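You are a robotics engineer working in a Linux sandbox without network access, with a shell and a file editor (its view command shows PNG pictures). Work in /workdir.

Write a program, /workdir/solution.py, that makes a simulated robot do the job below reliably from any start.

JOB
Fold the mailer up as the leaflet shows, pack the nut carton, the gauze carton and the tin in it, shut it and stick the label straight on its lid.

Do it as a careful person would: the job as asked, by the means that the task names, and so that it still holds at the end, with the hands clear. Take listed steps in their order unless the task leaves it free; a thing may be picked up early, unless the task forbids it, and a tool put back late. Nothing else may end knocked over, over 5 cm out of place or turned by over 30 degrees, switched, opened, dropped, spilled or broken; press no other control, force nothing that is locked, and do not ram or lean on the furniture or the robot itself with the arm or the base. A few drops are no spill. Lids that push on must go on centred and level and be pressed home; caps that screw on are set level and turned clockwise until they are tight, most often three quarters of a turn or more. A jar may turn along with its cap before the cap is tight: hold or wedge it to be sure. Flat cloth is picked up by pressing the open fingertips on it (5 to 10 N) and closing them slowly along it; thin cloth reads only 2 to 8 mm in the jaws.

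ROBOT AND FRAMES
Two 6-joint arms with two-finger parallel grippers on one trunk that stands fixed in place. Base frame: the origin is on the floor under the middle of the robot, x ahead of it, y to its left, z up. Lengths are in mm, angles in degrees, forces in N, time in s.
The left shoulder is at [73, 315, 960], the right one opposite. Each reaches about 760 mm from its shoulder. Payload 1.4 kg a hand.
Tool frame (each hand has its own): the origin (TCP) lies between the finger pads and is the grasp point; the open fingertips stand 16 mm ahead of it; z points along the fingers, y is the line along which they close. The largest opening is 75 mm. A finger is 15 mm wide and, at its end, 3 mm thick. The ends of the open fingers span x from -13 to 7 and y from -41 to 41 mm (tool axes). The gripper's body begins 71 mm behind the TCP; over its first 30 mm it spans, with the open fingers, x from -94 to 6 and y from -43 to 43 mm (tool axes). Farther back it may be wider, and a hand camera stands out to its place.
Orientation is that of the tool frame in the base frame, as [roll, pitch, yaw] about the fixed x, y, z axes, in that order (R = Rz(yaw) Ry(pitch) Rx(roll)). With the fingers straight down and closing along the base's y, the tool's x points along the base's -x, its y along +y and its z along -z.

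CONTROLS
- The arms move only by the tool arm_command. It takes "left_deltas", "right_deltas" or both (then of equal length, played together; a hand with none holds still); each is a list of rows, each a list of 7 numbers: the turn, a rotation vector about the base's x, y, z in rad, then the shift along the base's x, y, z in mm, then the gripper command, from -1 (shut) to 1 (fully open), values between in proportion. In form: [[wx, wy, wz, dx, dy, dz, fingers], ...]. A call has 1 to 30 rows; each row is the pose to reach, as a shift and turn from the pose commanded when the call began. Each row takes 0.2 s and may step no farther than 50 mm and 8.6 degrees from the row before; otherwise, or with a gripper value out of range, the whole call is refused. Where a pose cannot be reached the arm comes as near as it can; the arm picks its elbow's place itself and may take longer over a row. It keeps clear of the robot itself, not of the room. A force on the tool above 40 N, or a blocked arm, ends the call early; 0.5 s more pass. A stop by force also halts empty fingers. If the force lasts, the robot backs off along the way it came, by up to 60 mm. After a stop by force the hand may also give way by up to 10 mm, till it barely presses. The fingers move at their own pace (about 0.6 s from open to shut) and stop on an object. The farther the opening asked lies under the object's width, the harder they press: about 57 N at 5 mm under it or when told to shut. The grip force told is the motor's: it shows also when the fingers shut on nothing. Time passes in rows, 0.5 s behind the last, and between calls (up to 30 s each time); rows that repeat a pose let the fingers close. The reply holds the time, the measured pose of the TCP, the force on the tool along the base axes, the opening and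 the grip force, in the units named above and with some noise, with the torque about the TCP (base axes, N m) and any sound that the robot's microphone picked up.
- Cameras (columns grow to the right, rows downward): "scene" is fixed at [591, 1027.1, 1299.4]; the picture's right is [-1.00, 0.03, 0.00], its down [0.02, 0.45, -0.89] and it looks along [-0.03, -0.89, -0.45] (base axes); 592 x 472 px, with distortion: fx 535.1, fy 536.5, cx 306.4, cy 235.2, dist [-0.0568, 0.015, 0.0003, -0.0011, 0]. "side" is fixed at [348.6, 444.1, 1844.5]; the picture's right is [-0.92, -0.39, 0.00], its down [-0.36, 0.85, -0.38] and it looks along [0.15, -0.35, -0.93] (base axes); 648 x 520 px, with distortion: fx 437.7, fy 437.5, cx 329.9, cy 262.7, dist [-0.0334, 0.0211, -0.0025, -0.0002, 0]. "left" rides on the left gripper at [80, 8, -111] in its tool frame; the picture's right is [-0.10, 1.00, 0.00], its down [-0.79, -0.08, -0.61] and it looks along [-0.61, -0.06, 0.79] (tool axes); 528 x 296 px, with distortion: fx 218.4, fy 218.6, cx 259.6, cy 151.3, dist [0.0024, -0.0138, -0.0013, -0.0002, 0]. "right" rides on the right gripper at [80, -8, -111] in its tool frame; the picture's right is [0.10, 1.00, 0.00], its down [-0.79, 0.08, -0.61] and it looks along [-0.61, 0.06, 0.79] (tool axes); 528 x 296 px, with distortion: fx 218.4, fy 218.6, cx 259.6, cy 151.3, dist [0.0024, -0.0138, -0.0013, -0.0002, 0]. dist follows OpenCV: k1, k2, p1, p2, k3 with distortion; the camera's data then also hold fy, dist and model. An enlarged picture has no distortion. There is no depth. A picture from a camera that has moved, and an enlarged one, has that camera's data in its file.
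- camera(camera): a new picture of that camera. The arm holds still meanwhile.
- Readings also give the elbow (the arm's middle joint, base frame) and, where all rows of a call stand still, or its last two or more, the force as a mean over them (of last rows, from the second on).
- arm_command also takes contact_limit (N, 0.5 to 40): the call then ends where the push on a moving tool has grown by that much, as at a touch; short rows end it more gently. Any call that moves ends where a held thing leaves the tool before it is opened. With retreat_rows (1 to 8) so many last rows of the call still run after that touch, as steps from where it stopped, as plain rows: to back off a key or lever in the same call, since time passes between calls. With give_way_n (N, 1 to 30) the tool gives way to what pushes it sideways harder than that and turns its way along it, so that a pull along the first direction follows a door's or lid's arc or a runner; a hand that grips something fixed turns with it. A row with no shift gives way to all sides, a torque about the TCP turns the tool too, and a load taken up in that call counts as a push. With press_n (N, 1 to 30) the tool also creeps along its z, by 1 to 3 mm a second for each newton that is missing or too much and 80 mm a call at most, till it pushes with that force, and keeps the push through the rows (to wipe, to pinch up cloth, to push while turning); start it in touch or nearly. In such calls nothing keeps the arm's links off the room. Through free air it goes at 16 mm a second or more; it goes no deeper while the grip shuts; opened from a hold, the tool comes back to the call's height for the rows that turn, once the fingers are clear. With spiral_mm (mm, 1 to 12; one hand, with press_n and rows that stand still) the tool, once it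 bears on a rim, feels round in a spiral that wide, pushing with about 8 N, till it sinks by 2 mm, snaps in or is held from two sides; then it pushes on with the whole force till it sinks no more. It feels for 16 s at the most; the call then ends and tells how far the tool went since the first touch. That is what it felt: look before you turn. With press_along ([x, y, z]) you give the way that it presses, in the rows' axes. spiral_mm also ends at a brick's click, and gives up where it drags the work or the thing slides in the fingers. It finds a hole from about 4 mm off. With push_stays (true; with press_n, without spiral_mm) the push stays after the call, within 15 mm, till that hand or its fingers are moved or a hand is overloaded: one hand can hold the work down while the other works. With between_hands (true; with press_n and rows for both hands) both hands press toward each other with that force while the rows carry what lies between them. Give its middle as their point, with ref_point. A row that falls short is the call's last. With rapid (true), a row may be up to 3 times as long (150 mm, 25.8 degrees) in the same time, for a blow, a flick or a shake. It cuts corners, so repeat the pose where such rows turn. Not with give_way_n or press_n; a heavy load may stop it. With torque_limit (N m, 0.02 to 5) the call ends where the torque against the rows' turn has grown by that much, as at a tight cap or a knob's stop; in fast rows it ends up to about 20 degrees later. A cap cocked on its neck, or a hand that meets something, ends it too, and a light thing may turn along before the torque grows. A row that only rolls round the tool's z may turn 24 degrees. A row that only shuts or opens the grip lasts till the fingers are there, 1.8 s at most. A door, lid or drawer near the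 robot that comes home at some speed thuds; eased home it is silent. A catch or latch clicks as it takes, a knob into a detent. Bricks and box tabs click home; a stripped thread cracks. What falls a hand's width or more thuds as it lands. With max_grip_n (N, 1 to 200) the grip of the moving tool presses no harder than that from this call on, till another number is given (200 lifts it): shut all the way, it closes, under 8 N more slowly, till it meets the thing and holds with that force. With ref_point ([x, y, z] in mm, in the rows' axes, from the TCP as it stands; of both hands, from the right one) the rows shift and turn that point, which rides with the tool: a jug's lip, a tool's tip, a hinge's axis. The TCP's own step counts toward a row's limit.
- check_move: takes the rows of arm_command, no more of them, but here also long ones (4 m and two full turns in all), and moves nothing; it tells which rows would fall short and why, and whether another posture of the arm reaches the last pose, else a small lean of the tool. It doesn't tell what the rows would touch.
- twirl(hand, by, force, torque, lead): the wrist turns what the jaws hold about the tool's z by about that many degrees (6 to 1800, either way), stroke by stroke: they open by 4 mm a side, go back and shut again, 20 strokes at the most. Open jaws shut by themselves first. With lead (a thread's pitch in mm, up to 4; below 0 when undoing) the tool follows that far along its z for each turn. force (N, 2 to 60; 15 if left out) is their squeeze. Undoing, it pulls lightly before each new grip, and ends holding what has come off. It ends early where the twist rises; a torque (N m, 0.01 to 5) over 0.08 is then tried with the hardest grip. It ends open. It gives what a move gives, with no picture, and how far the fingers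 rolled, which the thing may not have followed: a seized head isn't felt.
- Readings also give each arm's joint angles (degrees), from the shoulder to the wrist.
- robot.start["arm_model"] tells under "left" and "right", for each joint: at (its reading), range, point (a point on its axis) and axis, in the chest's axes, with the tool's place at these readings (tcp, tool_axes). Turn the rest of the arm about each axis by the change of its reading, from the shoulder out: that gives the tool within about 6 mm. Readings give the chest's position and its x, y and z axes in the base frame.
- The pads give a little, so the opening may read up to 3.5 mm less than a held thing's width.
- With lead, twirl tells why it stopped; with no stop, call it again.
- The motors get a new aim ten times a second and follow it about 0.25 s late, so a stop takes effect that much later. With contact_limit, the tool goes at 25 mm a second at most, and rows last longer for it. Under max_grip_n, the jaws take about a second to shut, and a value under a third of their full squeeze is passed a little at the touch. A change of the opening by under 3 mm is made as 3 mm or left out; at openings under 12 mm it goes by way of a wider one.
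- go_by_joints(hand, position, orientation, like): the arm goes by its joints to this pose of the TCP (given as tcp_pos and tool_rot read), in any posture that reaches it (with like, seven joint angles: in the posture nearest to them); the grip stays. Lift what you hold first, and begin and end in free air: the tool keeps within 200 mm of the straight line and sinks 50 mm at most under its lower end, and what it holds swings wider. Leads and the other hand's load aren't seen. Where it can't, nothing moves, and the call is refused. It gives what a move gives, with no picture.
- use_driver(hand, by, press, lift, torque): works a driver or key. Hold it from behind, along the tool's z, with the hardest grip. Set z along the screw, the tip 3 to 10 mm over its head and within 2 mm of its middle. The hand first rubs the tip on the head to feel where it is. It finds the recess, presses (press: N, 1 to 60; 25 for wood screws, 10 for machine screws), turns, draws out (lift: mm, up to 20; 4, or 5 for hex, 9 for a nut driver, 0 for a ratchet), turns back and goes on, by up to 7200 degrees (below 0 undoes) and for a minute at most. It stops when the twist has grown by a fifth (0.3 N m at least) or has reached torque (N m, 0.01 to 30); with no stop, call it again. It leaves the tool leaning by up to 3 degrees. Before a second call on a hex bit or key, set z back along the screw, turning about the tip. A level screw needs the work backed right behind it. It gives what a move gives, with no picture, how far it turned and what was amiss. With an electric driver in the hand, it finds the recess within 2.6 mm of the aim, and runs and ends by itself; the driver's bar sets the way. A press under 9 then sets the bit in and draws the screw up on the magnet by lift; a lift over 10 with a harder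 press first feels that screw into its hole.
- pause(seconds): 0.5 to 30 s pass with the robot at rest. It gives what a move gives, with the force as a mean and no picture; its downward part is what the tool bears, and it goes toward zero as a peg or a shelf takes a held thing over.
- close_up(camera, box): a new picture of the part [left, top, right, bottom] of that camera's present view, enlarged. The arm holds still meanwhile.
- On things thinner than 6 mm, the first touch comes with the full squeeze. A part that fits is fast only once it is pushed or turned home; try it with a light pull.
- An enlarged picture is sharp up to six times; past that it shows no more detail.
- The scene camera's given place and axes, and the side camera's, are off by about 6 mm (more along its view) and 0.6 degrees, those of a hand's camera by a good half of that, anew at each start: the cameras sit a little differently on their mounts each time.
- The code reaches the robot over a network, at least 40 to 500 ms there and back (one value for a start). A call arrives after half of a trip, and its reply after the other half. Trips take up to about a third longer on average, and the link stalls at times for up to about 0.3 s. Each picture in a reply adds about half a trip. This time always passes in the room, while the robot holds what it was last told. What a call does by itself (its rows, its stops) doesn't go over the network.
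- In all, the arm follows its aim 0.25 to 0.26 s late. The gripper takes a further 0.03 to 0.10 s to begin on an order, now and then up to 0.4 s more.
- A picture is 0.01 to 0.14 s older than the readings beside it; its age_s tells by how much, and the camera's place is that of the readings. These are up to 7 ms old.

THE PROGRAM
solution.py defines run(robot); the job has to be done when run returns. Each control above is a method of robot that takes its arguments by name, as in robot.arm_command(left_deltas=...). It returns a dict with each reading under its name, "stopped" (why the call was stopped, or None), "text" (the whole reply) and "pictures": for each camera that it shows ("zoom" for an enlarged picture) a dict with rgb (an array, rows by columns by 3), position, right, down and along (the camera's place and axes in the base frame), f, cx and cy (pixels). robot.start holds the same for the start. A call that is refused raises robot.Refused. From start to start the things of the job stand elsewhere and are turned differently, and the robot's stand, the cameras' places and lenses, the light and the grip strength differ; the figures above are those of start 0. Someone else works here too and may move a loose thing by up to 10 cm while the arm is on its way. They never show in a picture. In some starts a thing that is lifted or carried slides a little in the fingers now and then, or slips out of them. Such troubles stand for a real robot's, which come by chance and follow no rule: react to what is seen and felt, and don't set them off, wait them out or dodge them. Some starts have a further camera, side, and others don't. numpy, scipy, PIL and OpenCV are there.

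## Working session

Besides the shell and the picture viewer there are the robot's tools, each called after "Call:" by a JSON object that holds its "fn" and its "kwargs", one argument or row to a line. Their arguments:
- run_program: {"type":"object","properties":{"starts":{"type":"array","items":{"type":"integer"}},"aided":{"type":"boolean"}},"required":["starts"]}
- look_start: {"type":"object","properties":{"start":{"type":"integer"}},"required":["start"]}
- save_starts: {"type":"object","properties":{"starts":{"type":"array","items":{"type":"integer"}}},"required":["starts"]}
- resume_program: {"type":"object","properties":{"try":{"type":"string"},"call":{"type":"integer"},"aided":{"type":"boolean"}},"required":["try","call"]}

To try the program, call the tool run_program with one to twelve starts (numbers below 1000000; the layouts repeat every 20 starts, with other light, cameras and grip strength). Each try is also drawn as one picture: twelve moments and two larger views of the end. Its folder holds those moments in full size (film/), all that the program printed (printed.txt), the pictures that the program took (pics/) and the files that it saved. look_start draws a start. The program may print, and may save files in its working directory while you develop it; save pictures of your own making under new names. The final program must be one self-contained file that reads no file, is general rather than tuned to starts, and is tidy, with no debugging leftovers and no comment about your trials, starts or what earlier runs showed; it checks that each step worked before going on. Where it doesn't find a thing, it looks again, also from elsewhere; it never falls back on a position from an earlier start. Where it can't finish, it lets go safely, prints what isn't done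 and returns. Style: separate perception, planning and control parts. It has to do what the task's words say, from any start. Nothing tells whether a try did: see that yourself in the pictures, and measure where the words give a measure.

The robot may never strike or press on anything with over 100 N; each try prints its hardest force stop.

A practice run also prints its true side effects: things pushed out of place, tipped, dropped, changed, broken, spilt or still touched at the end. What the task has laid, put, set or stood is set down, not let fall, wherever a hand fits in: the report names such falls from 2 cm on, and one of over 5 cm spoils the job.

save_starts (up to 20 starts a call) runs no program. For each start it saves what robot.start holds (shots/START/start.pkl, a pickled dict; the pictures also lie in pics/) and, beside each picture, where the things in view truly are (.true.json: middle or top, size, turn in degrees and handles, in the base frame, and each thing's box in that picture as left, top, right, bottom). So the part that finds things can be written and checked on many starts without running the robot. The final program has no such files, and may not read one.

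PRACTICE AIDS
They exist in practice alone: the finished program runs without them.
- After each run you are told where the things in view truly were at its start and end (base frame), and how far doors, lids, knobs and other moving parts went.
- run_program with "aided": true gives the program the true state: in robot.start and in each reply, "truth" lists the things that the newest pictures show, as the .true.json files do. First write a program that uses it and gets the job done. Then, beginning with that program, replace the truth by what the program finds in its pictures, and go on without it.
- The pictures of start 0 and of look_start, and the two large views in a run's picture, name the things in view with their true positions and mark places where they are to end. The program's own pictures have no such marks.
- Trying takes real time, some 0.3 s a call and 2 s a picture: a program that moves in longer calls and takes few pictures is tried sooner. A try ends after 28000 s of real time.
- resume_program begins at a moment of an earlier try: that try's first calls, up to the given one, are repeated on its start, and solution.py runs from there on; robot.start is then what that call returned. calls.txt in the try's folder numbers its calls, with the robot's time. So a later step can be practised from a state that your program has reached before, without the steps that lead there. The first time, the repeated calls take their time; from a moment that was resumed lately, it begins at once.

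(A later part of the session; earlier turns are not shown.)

Call:
{"fn": "run_program", "kwargs": {
  "starts": [28],
  "aided": true
}}

```text
start 28: the program ran to its end; ended at 125 s after 366 calls; force stops 0; side effects: none; picture: runs/077_start28/film.png
truly, at the start (base frame, mm): mailer middle [471.0, 37.0, 741.0], turned -31.0 degrees; nut carton middle [529.0, 402.0, 758.0], turned 39.0 degrees; mailer inside top [473.0, 41.0, 743.0], turned -31.0 degrees; gauze carton middle [481.0, 460.0, 758.0], turned 39.0 degrees; tin middle [432.0, 520.0, 758.0], turned 39.0 degrees; label middle [523.0, -256.0, 815.0], turned -121.0 degrees; label feeder middle [558.0, -278.0, 777.0], turned -121.0 degrees; order parts board middle [481.0, 460.0, 745.0], turned 39.0 degrees; mailer right front ear middle [520.0, -94.0, 741.0], turned to -0.0 degrees (shut 90.0, open 0.0); mailer front wall middle [426.0, -40.0, 741.0], turned to 0.0 degrees (shut 90.0, open 0.0)
truly, at the end (base frame, mm): mailer middle [471.0, 37.0, 741.0], turned -31.0 degrees; nut carton middle [529.0, 402.0, 758.0], turned 39.0 degrees; mailer inside top [473.0, 41.0, 743.0], turned -31.0 degrees; gauze carton middle [481.0, 460.0, 758.0], turned 39.0 degrees; tin middle [432.0, 520.0, 758.0], turned 39.0 degrees; label middle [523.0, -256.0, 815.0], turned -121.0 degrees; mailer back wall middle [517.0, 114.0, 741.0], turned to -0.0 degrees (shut 90.0, open 0.0); mailer front wall middle [426.0, -40.0, 741.0], turned to 0.0 degrees (shut 90.0, open 0.0); mailer left outer wall middle [364.0, 100.0, 741.0], turned to -0.0 degrees (shut 90.0, open 0.0); mailer left back ear middle [422.0, 168.0, 741.0], turned to 0.0 degrees (shut 90.0, open 0.0); mailer right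 back ear middle [610.0, 58.0, 741.0], turned to 0.0 degrees (shut 90.0, open 0.0); mailer right outer wall middle [578.0, -26.0, 741.0], turned to -0.0 degrees (shut 90.0, open 0.0); mailer lid middle [561.0, 190.0, 741.0], turned to -0.0 degrees (shut 90.0, open 0.0); mailer left front ear middle [333.0, 17.0, 741.0], turned to -0.0 degrees (shut 90.0, open 0.0); mailer right front ear middle [520.0, -94.0, 741.0], turned to -0.0 degrees (shut 90.0, open 0.0); mailer left wall top middle [331.0, 120.0, 741.0], turned to -0.0 degrees (shut 90.0, open 0.0)
truly, parts that move: mailer right front ear turns from 90 (shut) to 0 (open) degrees: -0 at the start, -0 to -0 on the way, -0 at the end; mailer front wall turns from 90 (shut) to 0 (open) degrees: 0 at the start, 0 to 0 on the way, 0 at the end; mailer left lid wing turns from 90 (shut) to 0 (open) degrees: 0 at the start, 0 to 0 on the way, 0 at the end; mailer left back ear turns from 90 (shut) to 0 (open) degrees: 0 at the start, 0 to 0 on the way, 0 at the end; mailer lid turns from 90 (shut) to 0 (open) degrees: -0 at the start, -0 to -0 on the way, -0 at the end; mailer tuck flap turns from 90 (shut) to 0 (open) degrees: -0 at the start, -0 to -0 on the way, -0 at the end; mailer back wall turns from 90 (shut) to 0 (open) degrees: -0 at the start, -0 to -0 on the way, -0 at the end; mailer left wall top turns from 90 (shut) to 0 (open) degrees: -0 at the start, -0 to -0 on the way, -0 at the end
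```

```bash
cd /workdir && python3 - <<'E'
import pickle,glob
o=pickle.load(open(glob.glob('runs/077*')[0]+'/probe.pkl','rb'));print(len(o),sum('other arm' in t for _,_,t in o))
for _,_,t in o[:40:8]: print(t[:260].replace('\n',' / '))
E
```

```text
350 220
every row is in reach
left hand would fall short: row 29 (row 29: the arm would meet the other arm; short by 11.0 mm and 2.0 degrees; no clear posture reaches the last pose from here; it does with the tool turned by [-8.0, -7.0, 11.0] degrees about the base axes)
every row is in reach
every row is in reach
left hand would fall short: row 3, 4, 5, 6, 7, 8, 9, 10, 11, 12, 13, 14, 15, 16, 17, 18, 19, 20, 21, 22, 23, 24, 25, 26, 27, 28, 29 (row 3: the arm would meet the other arm; short by 13.0 mm and 7.0 degrees; no clear posture reaches the last pose from here)
```

```bash
cd /workdir && cat > /tmp/pr.py <<'E'
from lib import *
import re
from scipy.spatial import cKDTree
o=pickle.load(open('runs/077_start28/probe.pkl','rb'))
def surf(s,c):
    h=ConvexHull(s);P=[]
    for t in h.simplices:
        a,b,d=s[t];n=int(max(np.linalg.norm(b-a),np.linalg.norm(d-a),np.linalg.norm(d-b))/c)+1
        P+=[a+(b-a)*i/n+(d-a)*j/n for i in range(n+1) for j in range(n+1-i)]
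    return thinned(np.array(P),c)
NM=['f']*8+['rail','body','motor','stem','cam']
def parts(h):
    d={}
    for n,s in zip(NM,hand_solids(h,0)): d.setdefault((n,6),[]).append(surf(s,6))
    for l,s in ARM_SOLIDS: d[f'a{l}',l]=[surf(s,9)]
    return {k:np.vstack(v) for k,v in d.items()}
PL,PR=parts('left'),parts('right');TR={k:cKDTree(v) for k,v in PR.items()}
def dist(ql,qr):
    A,B=link_frames('left',ql),link_frames('right',qr)
    return {(a[0],b[0]):min(99,t.query(apply(inverse(B[b[1]])@A[a[1]],p),distance_upper_bound=99)[0].min()) for a,p in PL.items() for b,t in TR.items()}
bd=[];free=[]
for qr,qs,t in o:
    m=re.search(r'row (\d+): the arm would meet the other arm; short by ([\d.]+)',t)
    if m:
        k=int(m[1])-1
        if k<4: continue
        L=apart(link_frames('left',qs[k])[6],link_frames('left',qs[k-1])[6])[0];s=min(1,float(m[2])/L);q=qs[k]+(qs[k-1]-qs[k])*s
        rows=[int(x) for x in re.search(r'short: row ([\d, ]+) \(',t)[1].split(',')]
        bd.append((q,qr,dist(q,qr),rows))
    elif 'every' in t: free.append((qs[-1],qr,dist(qs[-1],qr)))
pickle.dump((bd,free),open('/tmp/bd.pkl','wb'))
G={}
for q,qr,d,rows in bd:
    k=min(d,key=d.get);G.setdefault(tuple(sorted(k)),[]).append(round(d[k]))
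for k,v in sorted(G.items()): print(k,sorted(v)[::-1][:14],len(v))
E
OMP_NUM_THREADS=1 python3 - < /tmp/pr.py
```

```text
('a1', 'a3') [1] 1
('a2', 'a2') [4, 2] 2
('a2', 'a3') [2, 1, 1, 1, 1, 1, 1, 1] 8
('a3', 'a3') [3, 2, 2, 2, 2, 2, 2, 2, 2, 2, 2, 2, 2, 2] 42
('a3', 'body') [2, 1, 1, 1, 1, 1, 1, 1, 1] 9
('a3', 'cam') [1, 1, 1, 1, 1, 1, 1, 0] 8
('a3', 'f') [2, 2] 2
('a3', 'motor') [2, 2, 1, 1, 1, 1, 1, 1, 1, 1, 1, 1, 1, 1] 26
('a3', 'rail') [2, 2, 2, 1, 1, 1, 1, 1, 1, 1, 1, 0, 0, 0] 14
('a3', 'stem') [1, 1] 2
('body', 'body') [1, 0] 2
('body', 'cam') [2, 2] 2
('body', 'f') [1, 1, 1, 1, 1, 0, 0] 7
('body', 'motor') [1, 0, 0] 3
('body', 'rail') [1, 1, 1, 1, 1, 1, 1, 0, 0, 0, 0, 0, 0, 0] 14
('body', 'stem') [1] 1
('cam', 'f') [1] 1
('cam', 'motor') [1, 1, 1, 1, 0] 5
('cam', 'stem') [1] 1
('f', 'f') [0, 0, 0, 0, 0, 0, 0, 0] 8
('f', 'motor') [1, 0, 0] 3
('f', 'rail') [1, 1, 1, 1, 1, 1, 1, 1, 0, 0, 0, 0, 0, 0] 14
('f', 'stem') [1] 1
('motor', 'motor') [0, 0] 2
('motor', 'rail') [1, 1, 1, 1, 1, 1, 1, 1, 0, 0, 0, 0, 0, 0] 17
('motor', 'stem') [1] 1
('rail', 'rail') [1, 1, 1, 1, 0] 5
('rail', 'stem') [0] 1
```

```bash
cd /workdir && grep -B1 pause runs/076_start20/calls.txt | tr '\n' ';'; cat > /tmp/e.py <<'E'
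import re
@guarded
def run(robot):
    j=resumed(robot);w=j.world;r=j.rig
    print(r.reply['text'][:0],r.joints('left'),r.joints('right'))
    def chk(h,d,g):
        t=robot.check_move(**{h+'_deltas':[[0,0,0,*map(float,d),g]]})['text'];m=re.search('other arm; short by ([\d.]+)',t)
        return m[1] if m else '-' if 'every' in t else t[:80]
    for h,g in(('left',.76),('left',-1),('right',-1)):
        for L in 3,10,40: print(h,g,L,[chk(h,k*L*e,g) for e in np.eye(3) for k in(1,-1)])
E
./mk.sh 076_start20 raise_long_walls < /tmp/e.py
```

```text
50 85.9 s camera;51 88.8 s pause;--;163 296.2 s close_up;164 297.6 s pause;--;174 328.0 s arm_command;175 336.6 s pause;--;192 382.1 s arm_command;193 388.7 s pause;--;199 405.4 s arm_command;200 415.9 s pause;--;222 464.1 s arm_command;223 470.6 s pause;--;227 489.6 s arm_command;228 500.2 s pause;resume 076_start20 call ['164', '297.6'] 297.6
```

Call:
{"fn": "resume_program", "kwargs": {
  "try": "076_start20",
  "call": 193
}}

```text
start 20: the program ran to its end; ended at 393 s after 54 calls; force stops 0; side effects: parcel front is still touched; parcel back is still touched; picture: runs/078_start20/film.png
truly, at the start (base frame, mm): mailer middle [549.0, 41.0, 741.0], turned 35.0 degrees; nut carton middle [437.0, 471.0, 758.0], turned -121.0 degrees; mailer inside top [546.0, 45.0, 743.0], turned 35.0 degrees; gauze carton middle [502.0, 433.0, 758.0], turned -121.0 degrees; tin middle [568.0, 392.0, 758.0], turned -121.0 degrees; label middle [517.0, -347.0, 815.0], turned -104.0 degrees; label feeder middle [557.0, -357.0, 777.0], turned -104.0 degrees; order parts board middle [502.0, 433.0, 745.0], turned -121.0 degrees; mailer left inner wall middle [384.0, -75.0, 741.0], turned to 0.0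 degrees (shut 90.0, open 0.0); mailer tuck flap middle [398.0, 255.0, 741.0], turned to -0.0 degrees (shut 90.0, open 0.0); mailer left wall top middle [416.0, -53.0, 741.0], turned to 0.0 degrees (shut 90.0, open 0.0); mailer left front ear middle [510.0, -93.0, 741.0], turned to -0.0 degrees (shut 90.0, open 0.0)
truly, at the end (base frame, mm): mailer middle [416.0, -1.0, 782.0], turned -91.0 degrees; nut carton middle [437.0, 471.0, 758.0], turned -121.0 degrees; mailer inside top [420.0, -1.0, 780.0], turned -91.0 degrees; gauze carton middle [502.0, 433.0, 758.0], turned -121.0 degrees; tin middle [568.0, 392.0, 758.0], turned -121.0 degrees; label middle [517.0, -347.0, 815.0], turned -104.0 degrees; mailer back wall middle [487.0, -2.0, 742.0], turned to 48.6 degrees (shut 90.0, open 0.0); mailer front wall middle [360.0, 0.0, 852.0], turned to 5.5 degrees (shut 90.0, open 0.0); mailer right back ear middle [484.0, -111.0, 742.0], turned to 0.0 degrees (shut 90.0, open 0.0); mailer left front ear middle [363.0, 109.0, 851.0], turned to 0.0 degrees (shut 90.0, open 0.0); mailer lid middle [575.0, -4.0, 741.0], turned to 0.3 degrees (shut 90.0, open 0.0); mailer right lid wing middle [573.0, -107.0, 742.0], turned to 0.1 degrees (shut 90.0, open 0.0); mailer right outer wall middle [415.0, -125.0, 784.0], turned to 2.7 degrees (shut 90.0, open 0.0); mailer left back ear middle [488.0, 107.0, 742.0], turned to -0.0 degrees (shut 90.0, open 0.0); mailer left outer wall middle [420.0, 123.0, 784.0], turned to 2.7 degrees (shut 90.0, open 0.0); mailer right front ear middle [359.0, -108.0, 851.0], turned to 0.0 degrees (shut 90.0, open 0.0)
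truly, parts that move: mailer left inner wall turns from 90 (shut) to 0 (open) degrees: 0 at the start, 0 to 0 on the way, 0 at the end; mailer tuck flap turns from 90 (shut) to 0 (open) degrees: -0 at the start, -0 to -0 on the way, 0 at the end; mailer left wall top turns from 90 (shut) to 0 (open) degrees: 0 at the start, 0 to 0 on the way, 0 at the end; mailer left front ear turns from 90 (shut) to 0 (open) degrees: -0 at the start, -0 to -0 on the way, 0 at the end; mailer left back ear turns from 90 (shut) to 0 (open) degrees: 0 at the start, -0.2 to 0.1 on the way, -0 at the end; mailer left outer wall turns from 90 (shut) to 0 (open) degrees: -0 at the start, -0 to 3 on the way, 2.7 at the end; mailer left lid wing turns from 90 (shut) to 0 (open) degrees: 0 at the start, 0 to 0 on the way, 0 at the end; mailer lid turns from 90 (shut) to 0 (open) degrees: -0 at the start, -0 to 0.3 on the way, 0.3 at the end
solution.py:2322: SyntaxWarning: invalid escape sequence '\d'
  t=robot.check_move(**{h+'_deltas':[[0,0,0,*map(float,d),g]]})['text'];m=re.search('other arm; short by ([\d.]+)',t)
```

```bash
cd /workdir && cat runs/078*/log.txt
```

```text
 [ 52.6  23.1 101.9  34.8 108.7 -47.2] [ 22.4  67.7  55.   55.3  46.5 -66.7]
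left 0.76 3 ['-', '-', '-', '-', '-', '-']
left 0.76 10 ['-', '-', '-', '10.0', '-', '8.0']
left 0.76 40 ['-', '-', '-', '40.0', '-', '38.0']
left -1 3 ['-', '-', '-', '-', '-', '-']
left -1 10 ['-', '-', '-', '10.0', '-', '8.0']
left -1 40 ['-', '-', '-', '40.0', '-', '38.0']
right -1 3 ['-', '-', '-', '-', '-', '-']
right -1 10 ['-', '10.0', '10.0', '-', '9.0', '-']
right -1 40 ['-', '40.0', '40.0', '-', '39.0', '-']
```

```bash
cd /workdir && (sed -n '1,/^bd=/p' /tmp/pr.py; cat <<'E'
ql,qr=vec(51.5,23,99,37,110,-49),vec(24.4,75.5,55.9,55,57.4,-65.4)
d=dist(ql,qr);print([(k,round(v)) for k,v in sorted(d.items(),key=lambda t:t[1])[:6]])
for h,q in(('left',ql),('right',qr)): print([F[:3,3].round().tolist() for F in link_frames(h,q)])
E
) | python3 -; ls runs/078*/film; python3 -c "
import cv2;i=cv2.imread('runs/078_start20/film.png');print(i.shape);cv2.imwrite('/tmp/m.jpg',i[-i.shape[0]*42//100:])"
```

```text
[(('a3', 'a2'), 21), (('a3', 'a1'), 36), (('rail', 'a2'), 43), (('body', 'a2'), 51), (('f', 'a2'), 54), (('motor', 'a2'), 55)]
[[60.0, 300.0, 960.0], [72.0, 284.0, 960.0], [137.0, 204.0, 1203.0], [286.0, 16.0, 1124.0], [302.0, -5.0, 1055.0], [302.0, -5.0, 1055.0], [387.0, 31.0, 909.0]]
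[[60.0, -300.0, 960.0], [78.0, -292.0, 960.0], [311.0, -186.0, 1026.0], [514.0, -94.0, 909.0], [507.0, -97.0, 836.0], [507.0, -97.0, 836.0], [451.0, -61.0, 677.0]]
00_0s.png
01_20s.png
02_47s.png
03_68s.png
04_96s.png
05_117s.png
06_153s.png
07_185s.png
08_232s.png
09_277s.png
10_349s.png
11_393s.png
(1000, 1280, 3)
```

View /tmp/m.jpg

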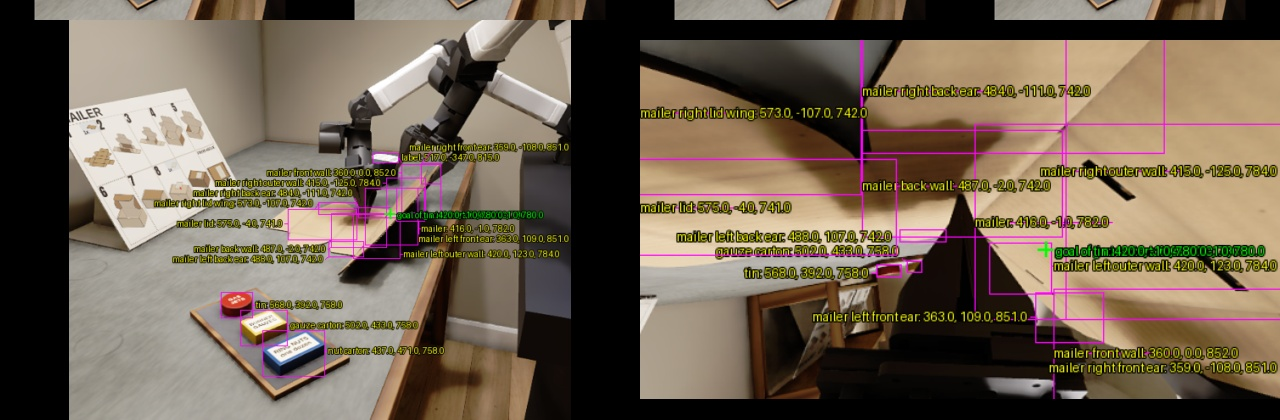

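```bash
cd /workdir && (sed -n '1,/^bd=/p' /tmp/pr.py; cat <<'E'
ql,qr=vec(52.6,23.1,101.9,34.8,108.7,-47.2),vec(22.4,67.7,55,55.3,46.5,-66.7)
d=dist(ql,qr);print([(k,round(v)) for k,v in sorted(d.items(),key=lambda t:t[1])[:4]])
bd,free=pickle.load(open('/tmp/bd.pkl','rb'))
def pen(ql,qr):
    A,B=link_frames('left',ql),link_frames('right',qr);o={}
    for b,p in PR.items():
        c=apply(B[b[1]],p)
        for n,v in zip(NM,hand_shape('left',0).distances(A[6],c)): o[n,b[0]]=min(v,o.get((n,b[0]),99))
        for l,s in ARM_SHAPES: o[f'a{l}',b[0]]=s.distances(A[l],c)[0]
    return o
o=pen(ql,qr);print(sorted((round(v),k) for k,v in o.items())[:3])
G={}
for q,qr,d,rows in bd:
    o=pen(q,qr);k=min(o,key=o.get);G.setdefault(tuple(sorted(k)),[]).append(round(o[k]))
for k,v in sorted(G.items()): print(k,sorted(v)[::-1][:6],len(v),end='; ')
E
) | python3 -
```

```text
[(('a3', 'a2'), 37), (('a3', 'a1'), 39), (('rail', 'a2'), 74), (('body', 'a2'), 77)]
[(30, ('a3', 'a1')), (36, ('a3', 'a2')), (50, ('a1', 'a1'))]
('a1', 'a3') [-16] 1; ('a2', 'a2') [-4, -9, -10] 3; ('a2', 'a3') [-3, -4, -5, -5, -6, -9] 10; ('a3', 'a3') [-4, -6, -6, -7, -8, -8] 80; ('a3', 'body') [-4, -4, -5, -6, -7, -8] 12; ('a3', 'cam') [-5, -6, -6, -8, -9, -10] 12; ('a3', 'motor') [-6, -9, -10, -10, -11, -13] 24; ('a3', 'rail') [-2, -3, -4, -4, -5, -7] 11; ('body', 'body') [-9] 1; ('body', 'cam') [-9] 1; ('body', 'f') [-9, -9] 2; ('body', 'motor') [-17, -24, -26, -27, -29, -30] 7; ('body', 'rail') [-2] 1; ('cam', 'motor') [-7, -11, -13, -16, -16, -32] 6; ('cam', 'rail') [-9, -12] 2; ('f', 'motor') [-11, -12, -14, -14, -26] 5; ('motor', 'motor') [-19] 1; ('motor', 'rail') [-7, -12, -12, -14, -14, -15] 21; ('motor', 'stem') [-15, -17] 2; 
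```

```bash
cd /workdir
python3 - <<'E'
exec(open('/tmp/sub.py').read())
sub('model',"""              (3, block(-30, 105, -35, 35, -30, 100))]""","""              (2, block(-50, 70, -55, 55, -45, 115)), (3, block(-30, 105, -35, 35, -30, 100))]""")
sub('plan',"""    return 0.4 * min(shape.distances(frames[6], arms).min() - 8,
                     *(part.distances(frames[link], arms)[0] - 5 for link, part in ARM_SHAPES[1:]))""","""    return 0.5 * min(shape.distances(frames[6], arms).min() - 8,
                     *(part.distances(frames[link], arms)[0] - 8 for link, part in ARM_SHAPES[1:]))""")
put('ctl','_send','''
    def _send(self, aims, **options):
        """Play rows of (pose, opening, heading). Returns False if the robot ended them early. Card that gives in the
        fingers ends a call too; the rows then go on, and the opening tells whether it is still held."""
        aims, slips = dict(aims), 0
        while any(aims.values()):
            steps = {h: [] for h in aims}
            for row in zip(*aims.values()):
                before = [steps[h][-1][0] if steps[h] else self.aimed[h] for h in aims]
                parts = 1 + int(max(max(np.divide(apart(A, end[0]), (48, 8.3))) for A, end in zip(before, row)))
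                for h, A, (B, *rest) in zip(aims, before, row):
                    steps[h] += [(blend(A, B, (k + 1) / parts), *rest) for k in range(parts)]
            rows = {h + '_deltas': [row_between(self.aimed[h], P, gap) for P, gap, _ in steps[h][:30]] for h in aims}
            self.reply = self.robot.arm_command(**rows, **options)
            self.after_call()
            slipped = re.search(r'row (\\d+).*left the tool', self.reply['text'])
            if slipped and slips < 6:
                slips += 1
                aims = {h: todo[min(int(slipped[1]), len(todo)) - 1:] for h, todo in steps.items()}
                for h in HANDS:
                    aims.setdefault(h, [(self.aimed[h], self.gap[h], self.heading[h])] * max(map(len, aims.values())))
                    self.aimed[h] = read_pose(self.reply, h)
                continue
            for h, todo in steps.items():
                (self.aimed[h], self.gap[h], self.heading[h]), aims[h] = todo[:30][-1], todo[30:]
            short = {h for h in steps if h + ' hand out of reach' in self.reply['text']}
            self.adrift |= set(HANDS) if self.reply['stopped'] and not slipped else short
            for h in HANDS:
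                if self.reply['stopped'] or (h in short and not self.push[h].any()):
                    self.aimed[h] = read_pose(self.reply, h)
                    self.goal[h], self.push[h] = self.tool(h), np.zeros(3)
            if self.reply['stopped'] or short:
                return False
        return True
''')
put('ctl','lost_hold','')
sub('ctl','def lead(heading):','''def row_between(start, end, gap):
    return np.r_[rotvec_of(end[:3, :3] @ start[:3, :3].T), end[:3, 3] - start[:3, 3], np.clip(gap / 37.5 - 1, -1, 1)].tolist()


def lead(heading):''')
sub('geo','from contextlib','import re\nfrom contextlib')
put('plan','rolling','''
def raising(world, tag):
    """While the mailer is rolled away from it, one finger's pad gets far under a side flap, and raises it as the mailer
    comes down."""
    k, G, name = ACROSS[tag], world.ground[:3, :3], 'outer' + tag
    now, panel = world.folds[name], 'inner' + tag
    lift = max(0, 37 - now) * 145 / (233 + resting_edge(world.folds, 'RL'[k > 0]))
    angles = [*np.linspace(now, 88, int((88 - now) / 11) + 2), 70, 52]

    def stage(i, R):
        folds = {name: angles[i], 'roll': -k * lift * max(0, 1 - i / 4)}
        F, outside = world.panels(**folds)[panel], np.sign(k * G[:, 0] @ R[:, 1])
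        pose, gap = behind(F, panel, (k * 233, -10), (-k, 0), 46, R, outside), max(30, 66 - 9 * i)
        if pose is None or -F[:3, 2] @ R[:, 2] > 0.6:
            return []
        force = np.interp(i, (0, 1, 3, 5), (0, 2, 2.2, 1)) * (i < len(angles) - 2)
        goal = Goal(pose @ frame(p=(0, -outside * gap / 2, 0)), gap, force * F[:3, 2], folds, (name, 'top' + tag, panel))
        off = [Goal(frame(p=F[:3, :3] @ (k * out, 0, -9)) @ goal.pose, gap + 8, folds=folds, touch=goal.touch) for out in (0, 66)]
        return off[::-1] * (i == 0) + [goal] + off * (i == len(angles) - 1)
    turns = fan(facing(G @ (-k, .45, -1), G @ (1, 0, -k)), range(-24, 25, 6), range(-24, 25, 6), (0,), (1, .5, 0))
    return turns, [partial(stage, i) for i in range(len(angles))]


def rolling(world, tag):
    """One finger rolls the inner wall of a raised side flap over and down; then both fingers pinch the double wall."""
    k, G = ACROSS[tag], world.ground
    panel, edge, inward = 'inner' + tag, (k * 233, -10), (-k, 0)
    creases = [name + tag for name in ('outer', 'top', 'inner')]
    now = min(world.folds[creases[0]], 85)
    totals = np.r_[np.linspace(now, 90, int((90 - now) / 13) + 2), np.linspace(105, 250, 11)]
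    begun = [now, *(np.clip(world.folds[name], 0, 70) for name in creases[1:])]

    def stage(total, R):
        folds = {name: np.clip(total - 90 * i, begun[i], 90) for i, name in enumerate(creases)}
        F, across = world.panels(**folds)[panel], k * G[:3, 0] @ R[:, 1]
        pose = behind(F, panel, edge, inward, 25, R, -np.sign(across))
        if pose is None or (total > 200 and abs(across) < 0.99):
            return []
        gap = np.clip(99 - k * apply(inverse(G) @ pose, TIP)[0], 0, 75) if total > 100 else 0
        force = np.interp(total, (90, 120, 150), (1, 3.5, 2)) * (total > now)
        goal = Goal(pose @ frame(p=(0, np.sign(across) * gap / 2, 0)), gap, force * F[:3, 2], folds,
                    (*creases, 'front_ear' + tag, 'back_ear' + tag))
        if total == totals[-1]:
            middle = frame(p=G[:3, :3] @ ((k * 84.8, 0, 24) - apply(inverse(G) @ pose, TIP) * (1, 0, 1))) @ pose
            return [goal] + [Goal(middle @ frame(p=-back * UP), 34, folds=dict.fromkeys(creases, 90), touch=goal.touch)
                             for back in (0, 100)]
        return [goal] if total > now else leaving(goal, F, inward, 25, 20)[::-1] + [goal]
    turns = fan(facing(G[:3, :3] @ (0, .45, -1), G[:3, 0]), range(-54, 55, 9), range(-24, 25, 6), (0,), (.2, .5, 0))
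    return turns, [partial(stage, total) for total in totals]
''')
s=open('src/job.py').read()
a=s.index("        rig, other, work = self.rig, OTHER[hand], self.plan(hand, rolling(self.world, tag))");b=s.index("        rig.sounds.clear()")
s=s[:a]+'''        rig, work = self.rig, self.plan(hand, rolling(self.world, tag))
        self.travel(hand, work[0])
        for i in range(1, len(work) - 1, 4):
            rig.move({hand: work[i:min(i + 4, len(work) - 1)]}, speed=5)
            self.trace('roll', hand)
'''+s[b:]
s=s.replace("    def roll(self, hand, tag):",'''    def raise_flap(self, hand, tag):
        """The other hand, which grips the mailer, rolls it aside, and brings it down again once a finger is under the flap."""
        rig, other, work = self.rig, OTHER[hand], self.plan(hand, raising(self.world, tag))
        held = carrying(self.world, rig.goal[other], 'base', [{}] + [{'roll': g.folds['roll']} for g in work])[1:]
        rig.move({other: [rig.goal[other], held[0]]}, speed=5, turn=3)
        self.trace('lifted', other)
        self.travel(hand, work[0])
        rig.move({hand: work[1:3]}, speed=5)
        self.trace('under', hand)
        for i in range(3, len(work) - 4):
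            rig.move({hand: [work[i]], other: [Goal(held[i], 0, -np.interp(i, (3, 6, 8), (3, 12, 6)) * UP)]}, speed=4, turn=2)
            self.trace('lower', hand)
        rig.wait(6)
        rig.move({hand: work[-4:]}, speed=8)
        self.world.expect('outer' + tag, 48)

    def roll(self, hand, tag):''')
s=s.replace("""        self.until(lambda: sum(world.folds[name] for name in names) > 258,""","""        self.until(self.past(names[0], 30), 'the side flap does not rise', *[partial(self.raise_flap, hand, tag)] * 3)
        self.until(lambda: sum(world.folds[name] for name in names) > 258,""")
open('src/job.py','w').write(s)
E
grep -n "lost_hold" src/*.py; cat src/see.py
```

```text
MAP_CELL = 6.0
TABLE_MAP = np.dstack([*np.mgrid[-90:1050:MAP_CELL, -660:660:MAP_CELL], np.full((190, 220), TABLE)])
WORK_AREA = (np.abs(TABLE_MAP[..., 0] - 530) < 200) & (np.abs(TABLE_MAP[..., 1]) < 450)
BLANK_MAP = np.min(list(OUTLINE_MAPS.values()), 0)


def off_blank(place, points):
    """How far points on the table lie outside the flat blank in this place."""
    flat = apply(inverse(place), points)[..., :2] - MAP_ORIGIN
    within = np.clip(flat, 0, (679, 629))
    return sample(BLANK_MAP, within) + np.linalg.norm(flat - within, axis=-1)


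def colours_at(views, cells):
    seen = [(view, *view.sees(TABLE_MAP[cells])) for view in views]
    return np.vstack([sample(view.rgb, pixels)[shown] for view, pixels, shown in seen]).astype(float)


def find_palette(views, place=None):
    """The mat's colour in one camera's views, and the card's tint beside it; None if they show too little. Without the
    flat blank's place, the mat is taken to be the greyer half of the table."""
    if place is None:
        colours = colours_at(views, WORK_AREA)
        ranked = colours[np.argsort(tint_of(colours / 128))]
        mat, card = (ranked[int(a * len(ranked)):int(b * len(ranked))] for a, b in ((.15, .45), (.8, .95)))
    else:
        off = off_blank(place, TABLE_MAP)
        mat, card = colours_at(views, WORK_AREA & (off > 25) & (off < 150)), colours_at(views, off < -12)
    if min(len(mat), len(card)) < 150:
        return None
    mat = np.median(mat, 0) + 1
    return mat, max(0.1, np.median(tint_of(card / mat)))


def find_blank(views):
    """The flat blank's place, and the places in which the single views show it; None if it is not found."""
    yaws, reach = np.arange(0, 360, 5), int(330 / MAP_CELL)
    patch = np.dstack([*np.mgrid[-reach:reach + 1, -reach:reach + 1] * MAP_CELL, np.zeros((2 * reach + 1,) * 2)])
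    offs = [off_blank(flat_frame(0, 0, yaw), patch) for yaw in yaws]
    stencils = [np.float32((off < 1) - 1.0 * ((off > 1) & (off < 35))) for off in offs]
    matches = []
    for view in views:
        pixels, shown = view.sees(TABLE_MAP)
        evidence = (2 * sample(view.card, pixels) - 1) * (shown & (TABLE_MAP[..., 0] > 230))
        matches.append(np.array([cv2.matchTemplate(evidence, s, cv2.TM_CCORR) / np.abs(s).sum() for s in stencils]))
    window = dict(size=(5, 19, 19), mode=('wrap', 'nearest', 'nearest'))
    total = sum(maximum_filter(match, **window) + 0.2 * match for match in matches)
    near = maximum_filter(total == total.max(), **window)

    def place(scores):
        turn, i, j = np.unravel_index(scores.argmax(), scores.shape)
        return flat_frame(*TABLE_MAP[i + reach, j + reach, :2], wrap(yaws[turn]))
    singles = [(view, place(match * near)) for view, match in zip(views, matches) if match[near].max() > 0.4]
    return (place(total), singles) if len(singles) > 1 else None


def survey_blank(world, views):
    """Find the flat blank in the first views, and with it the cameras' colours and errors. Returns whether it was found."""
    by_camera = {view.camera: [v for v in views if v.camera == view.camera] for view in views}
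    world.palettes = {camera: find_palette(by_camera[camera]) for camera in HANDS}
    found = find_blank([world.adopt(view) for view in views if view.camera in HANDS])
    if found is None:
        return False
    world.may_have_slid(30, 10, found[0])
    spots = vec((-170, -20, CARD), (170, -20, CARD), (0, 220, CARD))
    for view, pixels in [(view, view.project(apply(place, spots))) for view, place in found[1]]:
        world.observe_spots(view, spots, pixels, 4.0)
    world.observe([view for view, _ in found[1]])
    palettes = {camera: find_palette([world.adopt(v) for v in own], world.ground) for camera, own in by_camera.items()}
    world.palettes.update({camera: palette for camera, palette in palettes.items() if palette})
    used = [view for view, _ in found[1]]
    world.observe([world.adopt(view) for view in views if view.camera in world.palettes and view not in used])
    return True


def mosaic(views, level):
    """The colours on the table's map, as most of the views show them if all that they show lay at this level."""
    seen = [(view, *view.sees(TABLE_MAP + (level - TABLE) * UP)) for view in views]
    colours = np.ma.array([sample(view.colour, pixels) for view, pixels, _ in seen],
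                          mask=[np.dstack([~shown] * 3) for _, _, shown in seen])
    return np.ma.median(colours, 0).filled(1).astype(np.float32)


def find_table_edge(colours, blank):
    """Where the table ends towards the robot: a rim's width before the mat does."""
    beside = (np.abs(TABLE_MAP[..., 1]) < 480) & (off_blank(blank, TABLE_MAP) > 10)
    rim = ((tint_of(colours) > 0.15) & beside).sum(1) > 0.6 * beside.sum(1)
    x = TABLE_MAP[:, 0, 0]
    return x[rim & (x < 450)].max(initial=BASE['left'][0]) - 10


def find_leaflet(colours):
    """The solid that the leaflet's stand fills, or None."""
    white = cv2.morphologyEx(np.uint8((colours.min(2) > 1.15) & (tint_of(colours) < 0.06)), cv2.MORPH_OPEN, np.ones((2, 25)))
    if white.sum() < 100:
        return None
    foot = cv2.boxPoints(cv2.minAreaRect(np.float32(TABLE_MAP[white > 0][:, :2])))
    return np.array([(*corner, TABLE + z) for corner in foot for z in (0, 250)])
```

```bash
cd /workdir && python3 - <<'E'
exec(open('/tmp/sub.py').read())
put('ctl','_send','''
    def _send(self, aims, **options):
        """Play rows of (pose, opening, heading). A call also ends where card gives in the fingers or a single row is
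        out of reach; the rows then go on."""
        mishaps = 0
        while any(aims.values()):
            steps = {h: [] for h in aims}
            for row in zip(*aims.values()):
                before = [steps[h][-1][0] if steps[h] else self.aimed[h] for h in aims]
                parts = 1 + int(max(max(np.divide(apart(A, end[0]), (48, 8.3))) for A, end in zip(before, row)))
                for h, A, (B, *rest) in zip(aims, before, row):
                    steps[h] += [(blend(A, B, (k + 1) / parts), *rest) for k in range(parts)]
            rows = {h + '_deltas': [row_between(self.aimed[h], P, gap) for P, gap, _ in steps[h][:30]] for h in aims}
            self.reply = self.robot.arm_command(**rows, **options)
            self.after_call()
            text, stopped = self.reply['text'], self.reply['stopped']
            short = {h for h in steps if h + ' hand out of reach' in text}
            ended = re.search(r'row (\\d+)', text) if stopped or short else None
            done = int(ended[1]) if ended else 30
            aims = {h: todo[done:] or todo[-1:] * bool(stopped) for h, todo in steps.items()}
            for h, todo in steps.items():
                self.aimed[h], self.gap[h], self.heading[h] = todo[:max(1, done - (h in short))][-1]
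            self.adrift |= short
            if stopped:
                for h in HANDS:
                    aims.setdefault(h, [(self.aimed[h], self.gap[h], self.heading[h])] * max(map(len, aims.values())))
                    self.aimed[h] = read_pose(self.reply, h)
            mishaps += 1 if 'left the tool' in text else 9 * bool(stopped) + 2 * len(short)
            if mishaps > 8:
                for h in HANDS if stopped else short:
                    self.goal[h], self.push[h] = self.tool(h), np.zeros(3)
                    self.adrift.add(h)
                raise Failed(stopped or 'a pose is out of reach')
''')
sub('ctl',"        return self._send({h: a + a[-1:] * dwell for h, a in aims.items()}, **options)","        self._send({h: a + a[-1:] * dwell for h, a in aims.items()}, **options)")
put('ctl','grip','''
    def grip(self, hand, gap, force=200):
        """Move only the fingers. Returns the opening at which they end."""
        self._send({hand: [(self.aimed[hand], gap, self.heading[hand])] * (8 if gap == 0 else 3)}, max_grip_n=force)
        return self.opening(hand)
''')
put('job','travel','''
    def travel(self, hand, goal):
        rig = self.rig
        rig.regain(hand)
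        for _ in range(2):
            way = self.planner.route(hand, rig.goal[hand], goal.pose, max(goal.gap, rig.opening(hand)), self.other_arm(hand))
            rig.move({hand: [Goal(link_frames(hand, q)[6], goal.gap) for q in way]}, speed=45, turn=8)
            if not rig.regain(hand):
                return
''')
put('job','release','''
    def release(self, hand, back=70):
        """Stop pushing, open the fingers if they grip, and draw back."""
        rig, opening = self.rig, self.rig.opening(hand)
        rig.move({hand: [rig.tool(hand)]})
        if 0.8 < opening < 20 and all(rig.grip(hand, 36) < 31 for _ in range(2)):
            raise Failed(f'the {hand} hand does not open')
        self.holding.discard(hand)
        for pose in rig.goal[hand] @ frame(p=-back * UP), frame(p=back * UP) @ rig.goal[hand]:
            if self.planner.reaches(hand, pose):
                return rig.move({hand: [pose]}, speed=10)

    def check_grip(self, hand, width, what):
        self.trace(f'grip {self.rig.opening(hand)}', hand)
        if not max(1, width - 5) < self.rig.opening(hand) < width + 3:
            raise Failed(f'the {what} is not in the fingers')
''')
sub('job',"""        rig.wait(6)
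        self.trace(f'grip {rig.opening(hand)}', hand)
        for crease in FRONT_EDGE[0]:
            self.world.expect(crease, angle)
""","""        rig.wait(6)
        for crease in FRONT_EDGE[0]:
            self.world.expect(crease, angle)
        self.check_grip(hand, CARD, 'front wall')
""")
sub('job',"""        self.trace(f'grip {rig.opening(hand)}', hand)
        rig.move({hand: [Goal(work[1].pose, 0, -8""","""        self.check_grip(hand, CARD, wall + ' wall')
        rig.move({hand: [Goal(work[1].pose, 0, -8""")
sub('job',"""        rig.grip(hand, 0, 40)
        rig.move({hand: work[2:8]}""","""        rig.grip(hand, 0, 40)
        self.check_grip(hand, CARD, 'tuck flap')
        rig.move({hand: work[2:8]}""")
sub('job',"        any(rig.move({hand: [Goal(raised, 9.0, -8 * UP)]}, dwell=4) for _ in range(3))","        rig.move({hand: [Goal(raised, 9.0, -8 * UP)]}, dwell=4)")
sub('plan',"    def clearance(self","""    def reaches(self, hand, pose):
        q = joints_for(hand, pose)
        return q is not None and self.joint_room(hand, q) > -2

    def clearance(self""")
put('job','until','''
    def until(self, done, what, *attempts, ready=None):
        """Make attempts, with a look after each, until the step is done. One that is called off because the mailer
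        has been moved is made anew."""
        kept, todo, moves, reason = set(self.holding), list(attempts), 0, ''
        while not done():
            if not todo:
                raise Failed(what + reason)
            attempt = todo.pop(0)
            try:
                if ready:
                    ready()
                attempt()
            except Failed as failure:
                self.trace(f'FAILED {failure}', 'left')
                reason, moves = f' ({failure})', moves + isinstance(failure, Moved)
                if isinstance(failure, Moved) and moves < 3:
                    todo.insert(0, attempt)
                for hand in sorted(set(HANDS) - kept, key=lambda h: h in self.holding):
                    with suppress(Failed):
                        self.release(hand, 50)
            self.world.may_have_slid(3, 2)
            self.look()
''')
sub('plan',"class Goal:",'''class Moved(Failed):
    """A thing is no longer where it was seen."""


class Goal:''')
put('job','centre_blank','''
    def near(self, place, mm, degrees):
        return lambda: all(np.less(apart(self.world.ground, flat_frame(*place)), (mm, degrees)))

    def drag_home(self):
        way = self.planner.way_home(self.home, self.table_edge)
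        parts = int(np.ceil((len(way) - 1) / 7))
        self.drag(way[:1 + int(np.ceil((len(way) - 1) / parts))], self.table_edge)

    def carry(self, place):
        hand = 'left' if self.world.ground[1, 3] + place[1] > -60 else 'right'
        upright = dict(tilt=0, front=88)
        self.grasp(hand, 'front', [upright, dict(upright, place=tuple(place))])
        self.shift(hand, flat_frame(*place))
        self.release(hand)

    def bring(self, place, mm=16, degrees=7):
        """Bring the mailer back to this place if it has strayed from it."""
        move = partial(self.carry, place) if self.world.folds['front'] > 40 else self.drag_home
        self.until(self.near(place, mm, degrees), 'the mailer does not come into reach', *[move] * 4)

    def centre_blank(self):
        self.home = self.planner.home()
        self.until(self.near(self.home, 40, 20), 'the flat mailer does not come into reach', *[self.drag_home] * 12)
        with suppress(Failed):
            self.bring(self.home, 8, 3)
        if not self.near(self.home, 8, 3)():
            self.home = self.world.x[[0, 1, 5]]
''')
put('job','raise_long_walls','''
    def raise_long_walls(self):
        until = partial(self.until, ready=partial(self.bring, self.home, 20, 9))
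        until(self.past('back', 3.5), 'the front edge does not lift', *(partial(self.pry, 'left', force, 33) for force in (8, 9, 10)))
        until(self.past('front', 25), 'the front wall is not caught', *[partial(self.take, 'left')] * 4)
        until(self.past('front', 82), 'the front wall does not stay up',
              *(partial(self.sweep, 'left', 'front', *how) for how in ((150, 4), (156, 6), (162, 8))))
        until(self.past('back', 68), 'the back wall does not stay up',
              *(partial(self.sweep, 'left', 'back', angle, 0) for angle in (148, 150, 146)))
''')
sub('job',"self.shift('left', flat_frame(392, 17, -88))","self.shift('left', flat_frame(*BOX_PLACE))")
sub('job',"FRONT_EDGE = ","BOX_PLACE = vec(392, 17, -88)\nFRONT_EDGE = ")
put('job','pack_items','''
    def pack_items(self):
        def attempt(name, hand, aside):
            self.bring(BOX_PLACE + (0, aside, 0), 20 if aside else 60)
            self.pack(hand, name, self.locate(hand, name))

        for name in ITEMS:
            ways = ('left', 0), ('left', -45), ('left', 0), ('right', 0), ('left', -70)
            self.until(partial(self.is_packed, name), f'the {name} is not packed', *(partial(attempt, name, *way) for way in ways))
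''')
sub('job',"""    def fold_wings(self):
""","""    def fold_wings(self):
        self.bring(BOX_PLACE)
""")
sub('job',"""        world = self.world
        self.hold('right', self.plan('right', pressing(""","""        world = self.world
        self.bring(BOX_PLACE)
        self.hold('right', self.plan('right', pressing(""")
sub('plan',"DRAG_PRESS, PRY_GAP, GRIP_DEPTH = 4.0,","DRAG_PRESS, PRY_GAP, GRIP_DEPTH = 8.0,")
sub('plan',"def dragging(hand, places, table_edge):","def dragging(world, hand, places, table_edge):")
sub('plan',"""    spots = np.vstack([p[off_outline(name, p) < -18] for name, p in PANEL_POINTS.items()])
""","""    frames = world.panels()
    spots = np.vstack([p[(off_outline(name, p) < -18) & (apply(frames[name], p)[:, 2] < TABLE + 6)] for name, p in PANEL_POINTS.items()])
""")
sub('plan',"DRAG_PRESS * (0.5 * way - UP)","DRAG_PRESS * (0.6 * way - UP)")
sub('job',"dragging(hand, places","dragging(self.world, hand, places")
put('job','run','''
def run(robot):
    Job(Rig(robot, World())).work()
''')
sub('job',"""             stick_label)""","""             stick_label)

    def work(self):
        for number, step in enumerate(self.STEPS):
            try:
                step(self)
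            except (Failed, self.rig.robot.Refused) as failure:
                print(f'Stopped: {failure}. Not done:', ', '.join(s.__name__.replace('_', ' ') for s in self.STEPS[number:]))
                for hand in HANDS:
                    with suppress(Failed, self.rig.robot.Refused):
                        self.release(hand)
                return""")
sub('dev',"    def approach(s,hand,goal):\n        Job.approach(s,hand,goal);s.rig.record([s.rig.picture(hand)],'approach')","    packed=()\n    def pack(s,h,n,p): Job.pack(s,h,n,p);s.packed=(*s.packed,n)\n    def is_packed(s,n): return n in s.packed")
sub('dev',"    def items(s):","    def items(s):\n        if 'tin' not in s.rig.truth: return")
E
./mk.sh < /tmp/full.py; for n in 31 20; do (./fk.sh $n | grep -v -e == -e things| tail -7 > /tmp/o$n.txt) & done; wait;  tail /tmp/o20.txt /tmp/o31.txt | cut -c1-200
```

```text
==> /tmp/o20.txt <==
leaflet 882.0
EXC Failed('the front wall is not caught (the front wall is not in the fingers)') raise_long_walls:2140 until:2048
EXC Failed('the front wall is not caught (the front wall is not in the fingers)') raise_long_walls:2140 until:2048
calls 111 pics 32 sim 369 cpu 17

==> /tmp/o31.txt <==
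leaflet 750.0
EXC Failed('the front wall is not caught (the front wall is not in the fingers)') raise_long_walls:2140 until:2048
EXC Failed('the front wall is not caught (the front wall is not in the fingers)') raise_long_walls:2140 until:2048
calls 96 pics 28 sim 332 cpu 24
```

```bash
cd /workdir && echo "Hands.check_grip=lambda *a:None" >> fake_more.py && python3 - <<'E'
exec(open('/tmp/sub.py').read())
sub('see','def mosaic(','''def likeness(world, views, folds=None, panels=PANELS, slack=0.5):
    """For each panel, how well its cut edges show within this many mm of the model's, and over how many samples."""
    frames, total = world.panels(**(folds or {})), np.zeros((len(PANELS), 2))
    which = np.array([name in panels for name in PANELS])[EDGE_PANEL]
    for view in views:
        *edges, seen = world.edges_in(view, frames, which)
        if seen.any():
            points, pixels, normals, cut = (values[seen] for values in edges)
            reach = 0.7 + slack * view.f[0] / np.linalg.norm(points - view.pose[:3, 3], axis=1)[:, None]
            strength = edge_strength(view, pixels, normals, cut, reach * np.linspace(-1, 1, 7)).max(1)
            card = sample(view.card, pixels - (reach + 2) * normals)
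            merit = np.tanh(strength / 0.06) * (0.3 + 0.7 * card) + 0.3 * card - 0.65
            np.add.at(total, EDGE_PANEL[which][seen], np.column_stack([merit, np.ones(len(merit))]))
    return total.T


def fold_choices(world, name):
    """The states to try for one crease, and the panels that tell them apart."""
    if name == 'back':
        return ([dict(back=a, tilt=a) for a in np.arange(0, 45, 1.0)] + [dict(back=a, tilt=0) for a in np.arange(30, 125, 1.0)]), PANELS
    if name.startswith('inner'):
        return [{'top' + name[-1]: 0.46 * a, name: 0.54 * a} for a in range(0, 190, 3)], [name]
    if name == 'lid' and world.doubt('tuck') + world.folds['tuck'] > 15:
        return [dict(lid=a, tuck=t) for a in range(-12, 99, 3) for t in (0, *range(36, 130, 9))], carried_by(name)
    low, high = (-40, 130) if 'ear' in name else (-8, 104) if name.startswith('outer') else (-15, 130)
    return [{name: a} for a in np.arange(low, high, 2.5)], [name] if name.startswith('outer') else carried_by(name)


def find_place(world, views, folds):
    """The place near the known one in which the mailer, so folded, covers nothing but card in the views."""
    frames, ground = world.panels(**folds), world.ground
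    points = np.vstack([apply(frames[name], np.insert(EDGE_POINT - 4 * EDGE_NORMAL, 2, 1.5, 1)[EDGE_PANEL == i][::3])
                        for i, name in enumerate(PANELS)])
    shifts = np.mgrid[-120:121:8, -120:121:8, :1].reshape(3, -1).T
    best = (-np.inf, ground)
    for turn in range(-48, 49, 4):
        turned = about(ground[:3, 3], UP, turn)
        scores = -0.02 * (np.linalg.norm(shifts, axis=1) + abs(turn))
        for view in views:
            pixels, shown = view.sees(apply(turned, points) + shifts[:, None])
            scores += np.where(shown, sample(view.card, pixels), 0.8).sum(1)
        best = max(best, (scores.max(), frame(p=shifts[scores.argmax()]) @ turned @ ground), key=lambda pair: pair[0])
    return best[1]


def track_mailer(world, views, former):
    """Fit the mailer to the views, whether it has been folded as expected or is nearer its former folds, and also if
    it has been moved. Returns whether the fit is good."""
    for name in ANGLES:
        world.expect(name, None, np.hypot(world.doubt(name), 1.0))
    prior, expected = (world.x, world.cov), world.folds
    unsure = [name for name in ANGLES if world.doubt(name) > 3.5]

    def fit(place, folds, spread):
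        world.x, world.cov = prior[0].copy(), prior[1].copy()
        world.may_have_slid(spread, spread / 2, place)
        for name, angle in folds.items():
            world.expect(name, angle, min(world.doubt(name) + abs(angle - expected[name]), 10 if name.startswith('top') else 1.5 * spread))
        world.observe(views, 4)

    def refine(place, folds):
        fit(place, folds, 4)
        for searched in unsure, ():
            score, samples = likeness(world, views)
            poor = [name for name, bad in zip(PANELS, score < 0.05 * samples - 1) if bad]
            for name in CREASES:
                if not name.startswith('top') and (name in (*searched, *poor) or (name in ('back', 'lid') and 'tuck' in poor)):
                    states, panels = fold_choices(world, name)
                    for crease, angle in max([{}] + states, key=lambda s: likeness(world, views, s, panels, 1.5)[0].sum() - 4 * bool(s)).items():
                        world.expect(crease, angle)
            fit(world.ground, world.folds, 1.5)
        score, samples = likeness(world, views).sum(1)
        return score, score / max(samples, 100), world.x, world.cov
    results = [refine(world.ground, expected)]
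    rocked = [dict(former, back=a, tilt=a) for a in (12, 25) if former['back'] < 45]
    for folds in [former, expected] + rocked:
        if max(result[1] for result in results) < GOOD_FIT:
            world.x, world.cov = prior
            results.append(refine(find_place(world, [world.adopt(view) for view in views], folds), folds))
    _, share, world.x, world.cov = max(results, key=lambda result: result[0])
    if share < GOOD_FIT / 2:
        world.x, world.cov = prior
    return share


def mosaic(''')
sub('see','MAP_CELL = 6.0','GOOD_FIT = 0.3\nMAP_CELL = 6.0')
E
cat > /tmp/tr.py <<'E'
from lib import *
import sys
def test(run,only=None,jog=None):
    D=[d for d in load(f'runs/{run}/views.pkl') if d['tag'].startswith('look')];former=dict.fromkeys(ANGLES,0.)
    for d in D:
        n=int(d['tag'][4:])
        if only and n not in only: continue
        w,vs=reload(d);t=time.process_time();e=w.folds
        if jog is not None: w.x[[0,1,5]]+=jog
        s=track_mailer(w,vs,d.get('former',former));former=f=w.folds;m=d['mailer'];sc,ns=likeness(w,vs)
        print(n,f'{s:.2f} {time.process_time()-t:.0f}s',(apply(w.panels()['base'],(0,0,1.5))-m['centre']).round(),round(wrap(w.x[5]-m['yaw'])),'ERR',*[f'{abbr(k)}={f[k]:.0f}/{a:.0f}' for k,a in d['fresh'].items() if abs(f[k]-a)>3],'| chg',*[f'{abbr(k)}={f[k]:.0f}/{e[k]:.0f}' for k in f if abs(f[k]-e[k])>12 and k not in d['fresh']],'| poor',*[abbr(k) for k,a,b in zip(PANELS,sc,ns) if a<.05*b-1])
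E
./mk.sh < /tmp/full.py; (./fk.sh 31 | grep -v -e == -e things -e why -e ' gap'| tail -4 > /tmp/o31.txt) & (cat /tmp/tr.py; echo "test('076_start28',range(6,25))") | OMP_NUM_THREADS=1 python3 - ; wait; cut -c1-200 /tmp/o31.txt
```

```text
6 0.62 1s [-6. -0. -0.] 0 ERR | chg | poor
7 0.61 2s [-7. -1.  0.] 0 ERR | chg | poor
8 0.56 4s [-6.  0. -1.] 0 ERR | chg tilt=25/0 | poor F feL
9 0.53 4s [-6. -0. -0.] 0 ERR | chg tilt=26/0 | poor F
10 0.41 2s [-6. -0.  0.] 0 ERR F=41/86 | chg | poor
11 0.45 1s [-7. -0.  0.] 0 ERR F=93/89 | chg | poor F
12 0.46 1s [-7. -1.  1.] 1 ERR | chg | poor F
13 0.42 1s [-7. -0.  1.] 1 ERR F=90/87 | chg | poor F
14 0.39 4s [-6. -0. -0.] 0 ERR tuck=4/1 | chg | poor F tuck
15 0.39 1s [-7. -0. -0.] 0 ERR | chg | poor F tuck
16 0.35 1s [-7. -0. -1.] 0 ERR F=47/80 | chg feL=-29/94 oL=0/90 | poor feL
17 0.37 2s [-7. -0.  0.] 0 ERR feL=-32/76 F=48/80 | chg beL=102/90 | poor beL tL
18 0.40 1s [-6.  0. -1.] 1 ERR beL=89/93 oL=87/0 tL=88/0 iL=100/0 | chg | poor F beL
19 0.43 1s [-6. -2. -1.] 0 ERR | chg | poor F feR
20 0.47 3s [-6. -2. -1.] 0 ERR beL=125/93 | chg | poor F
21 0.46 1s [-7. -1. -0.] 0 ERR beL=120/93 | chg | poor F
22 0.45 1s [-7. -1. -1.] 0 ERR F=55/92 feL=-14/76 feR=-3/94 | chg oR=-2/90 tR=0/90 iR=9/90 | poor
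23 0.44 1s [-7. -1.  0.] 0 ERR F=39/89 feL=-33/76 feR=57/33 | chg oR=0/90 tR=-2/90 iR=6/90 | poor feR
24 0.37 2s [-6. -1.  1.] 0 ERR feR=90/34 tR=71/-0 oR=87/2 | chg iR=82/96 | poor F
leaflet 750.0
calls 427 pics 135 sim 1365 cpu 31
```

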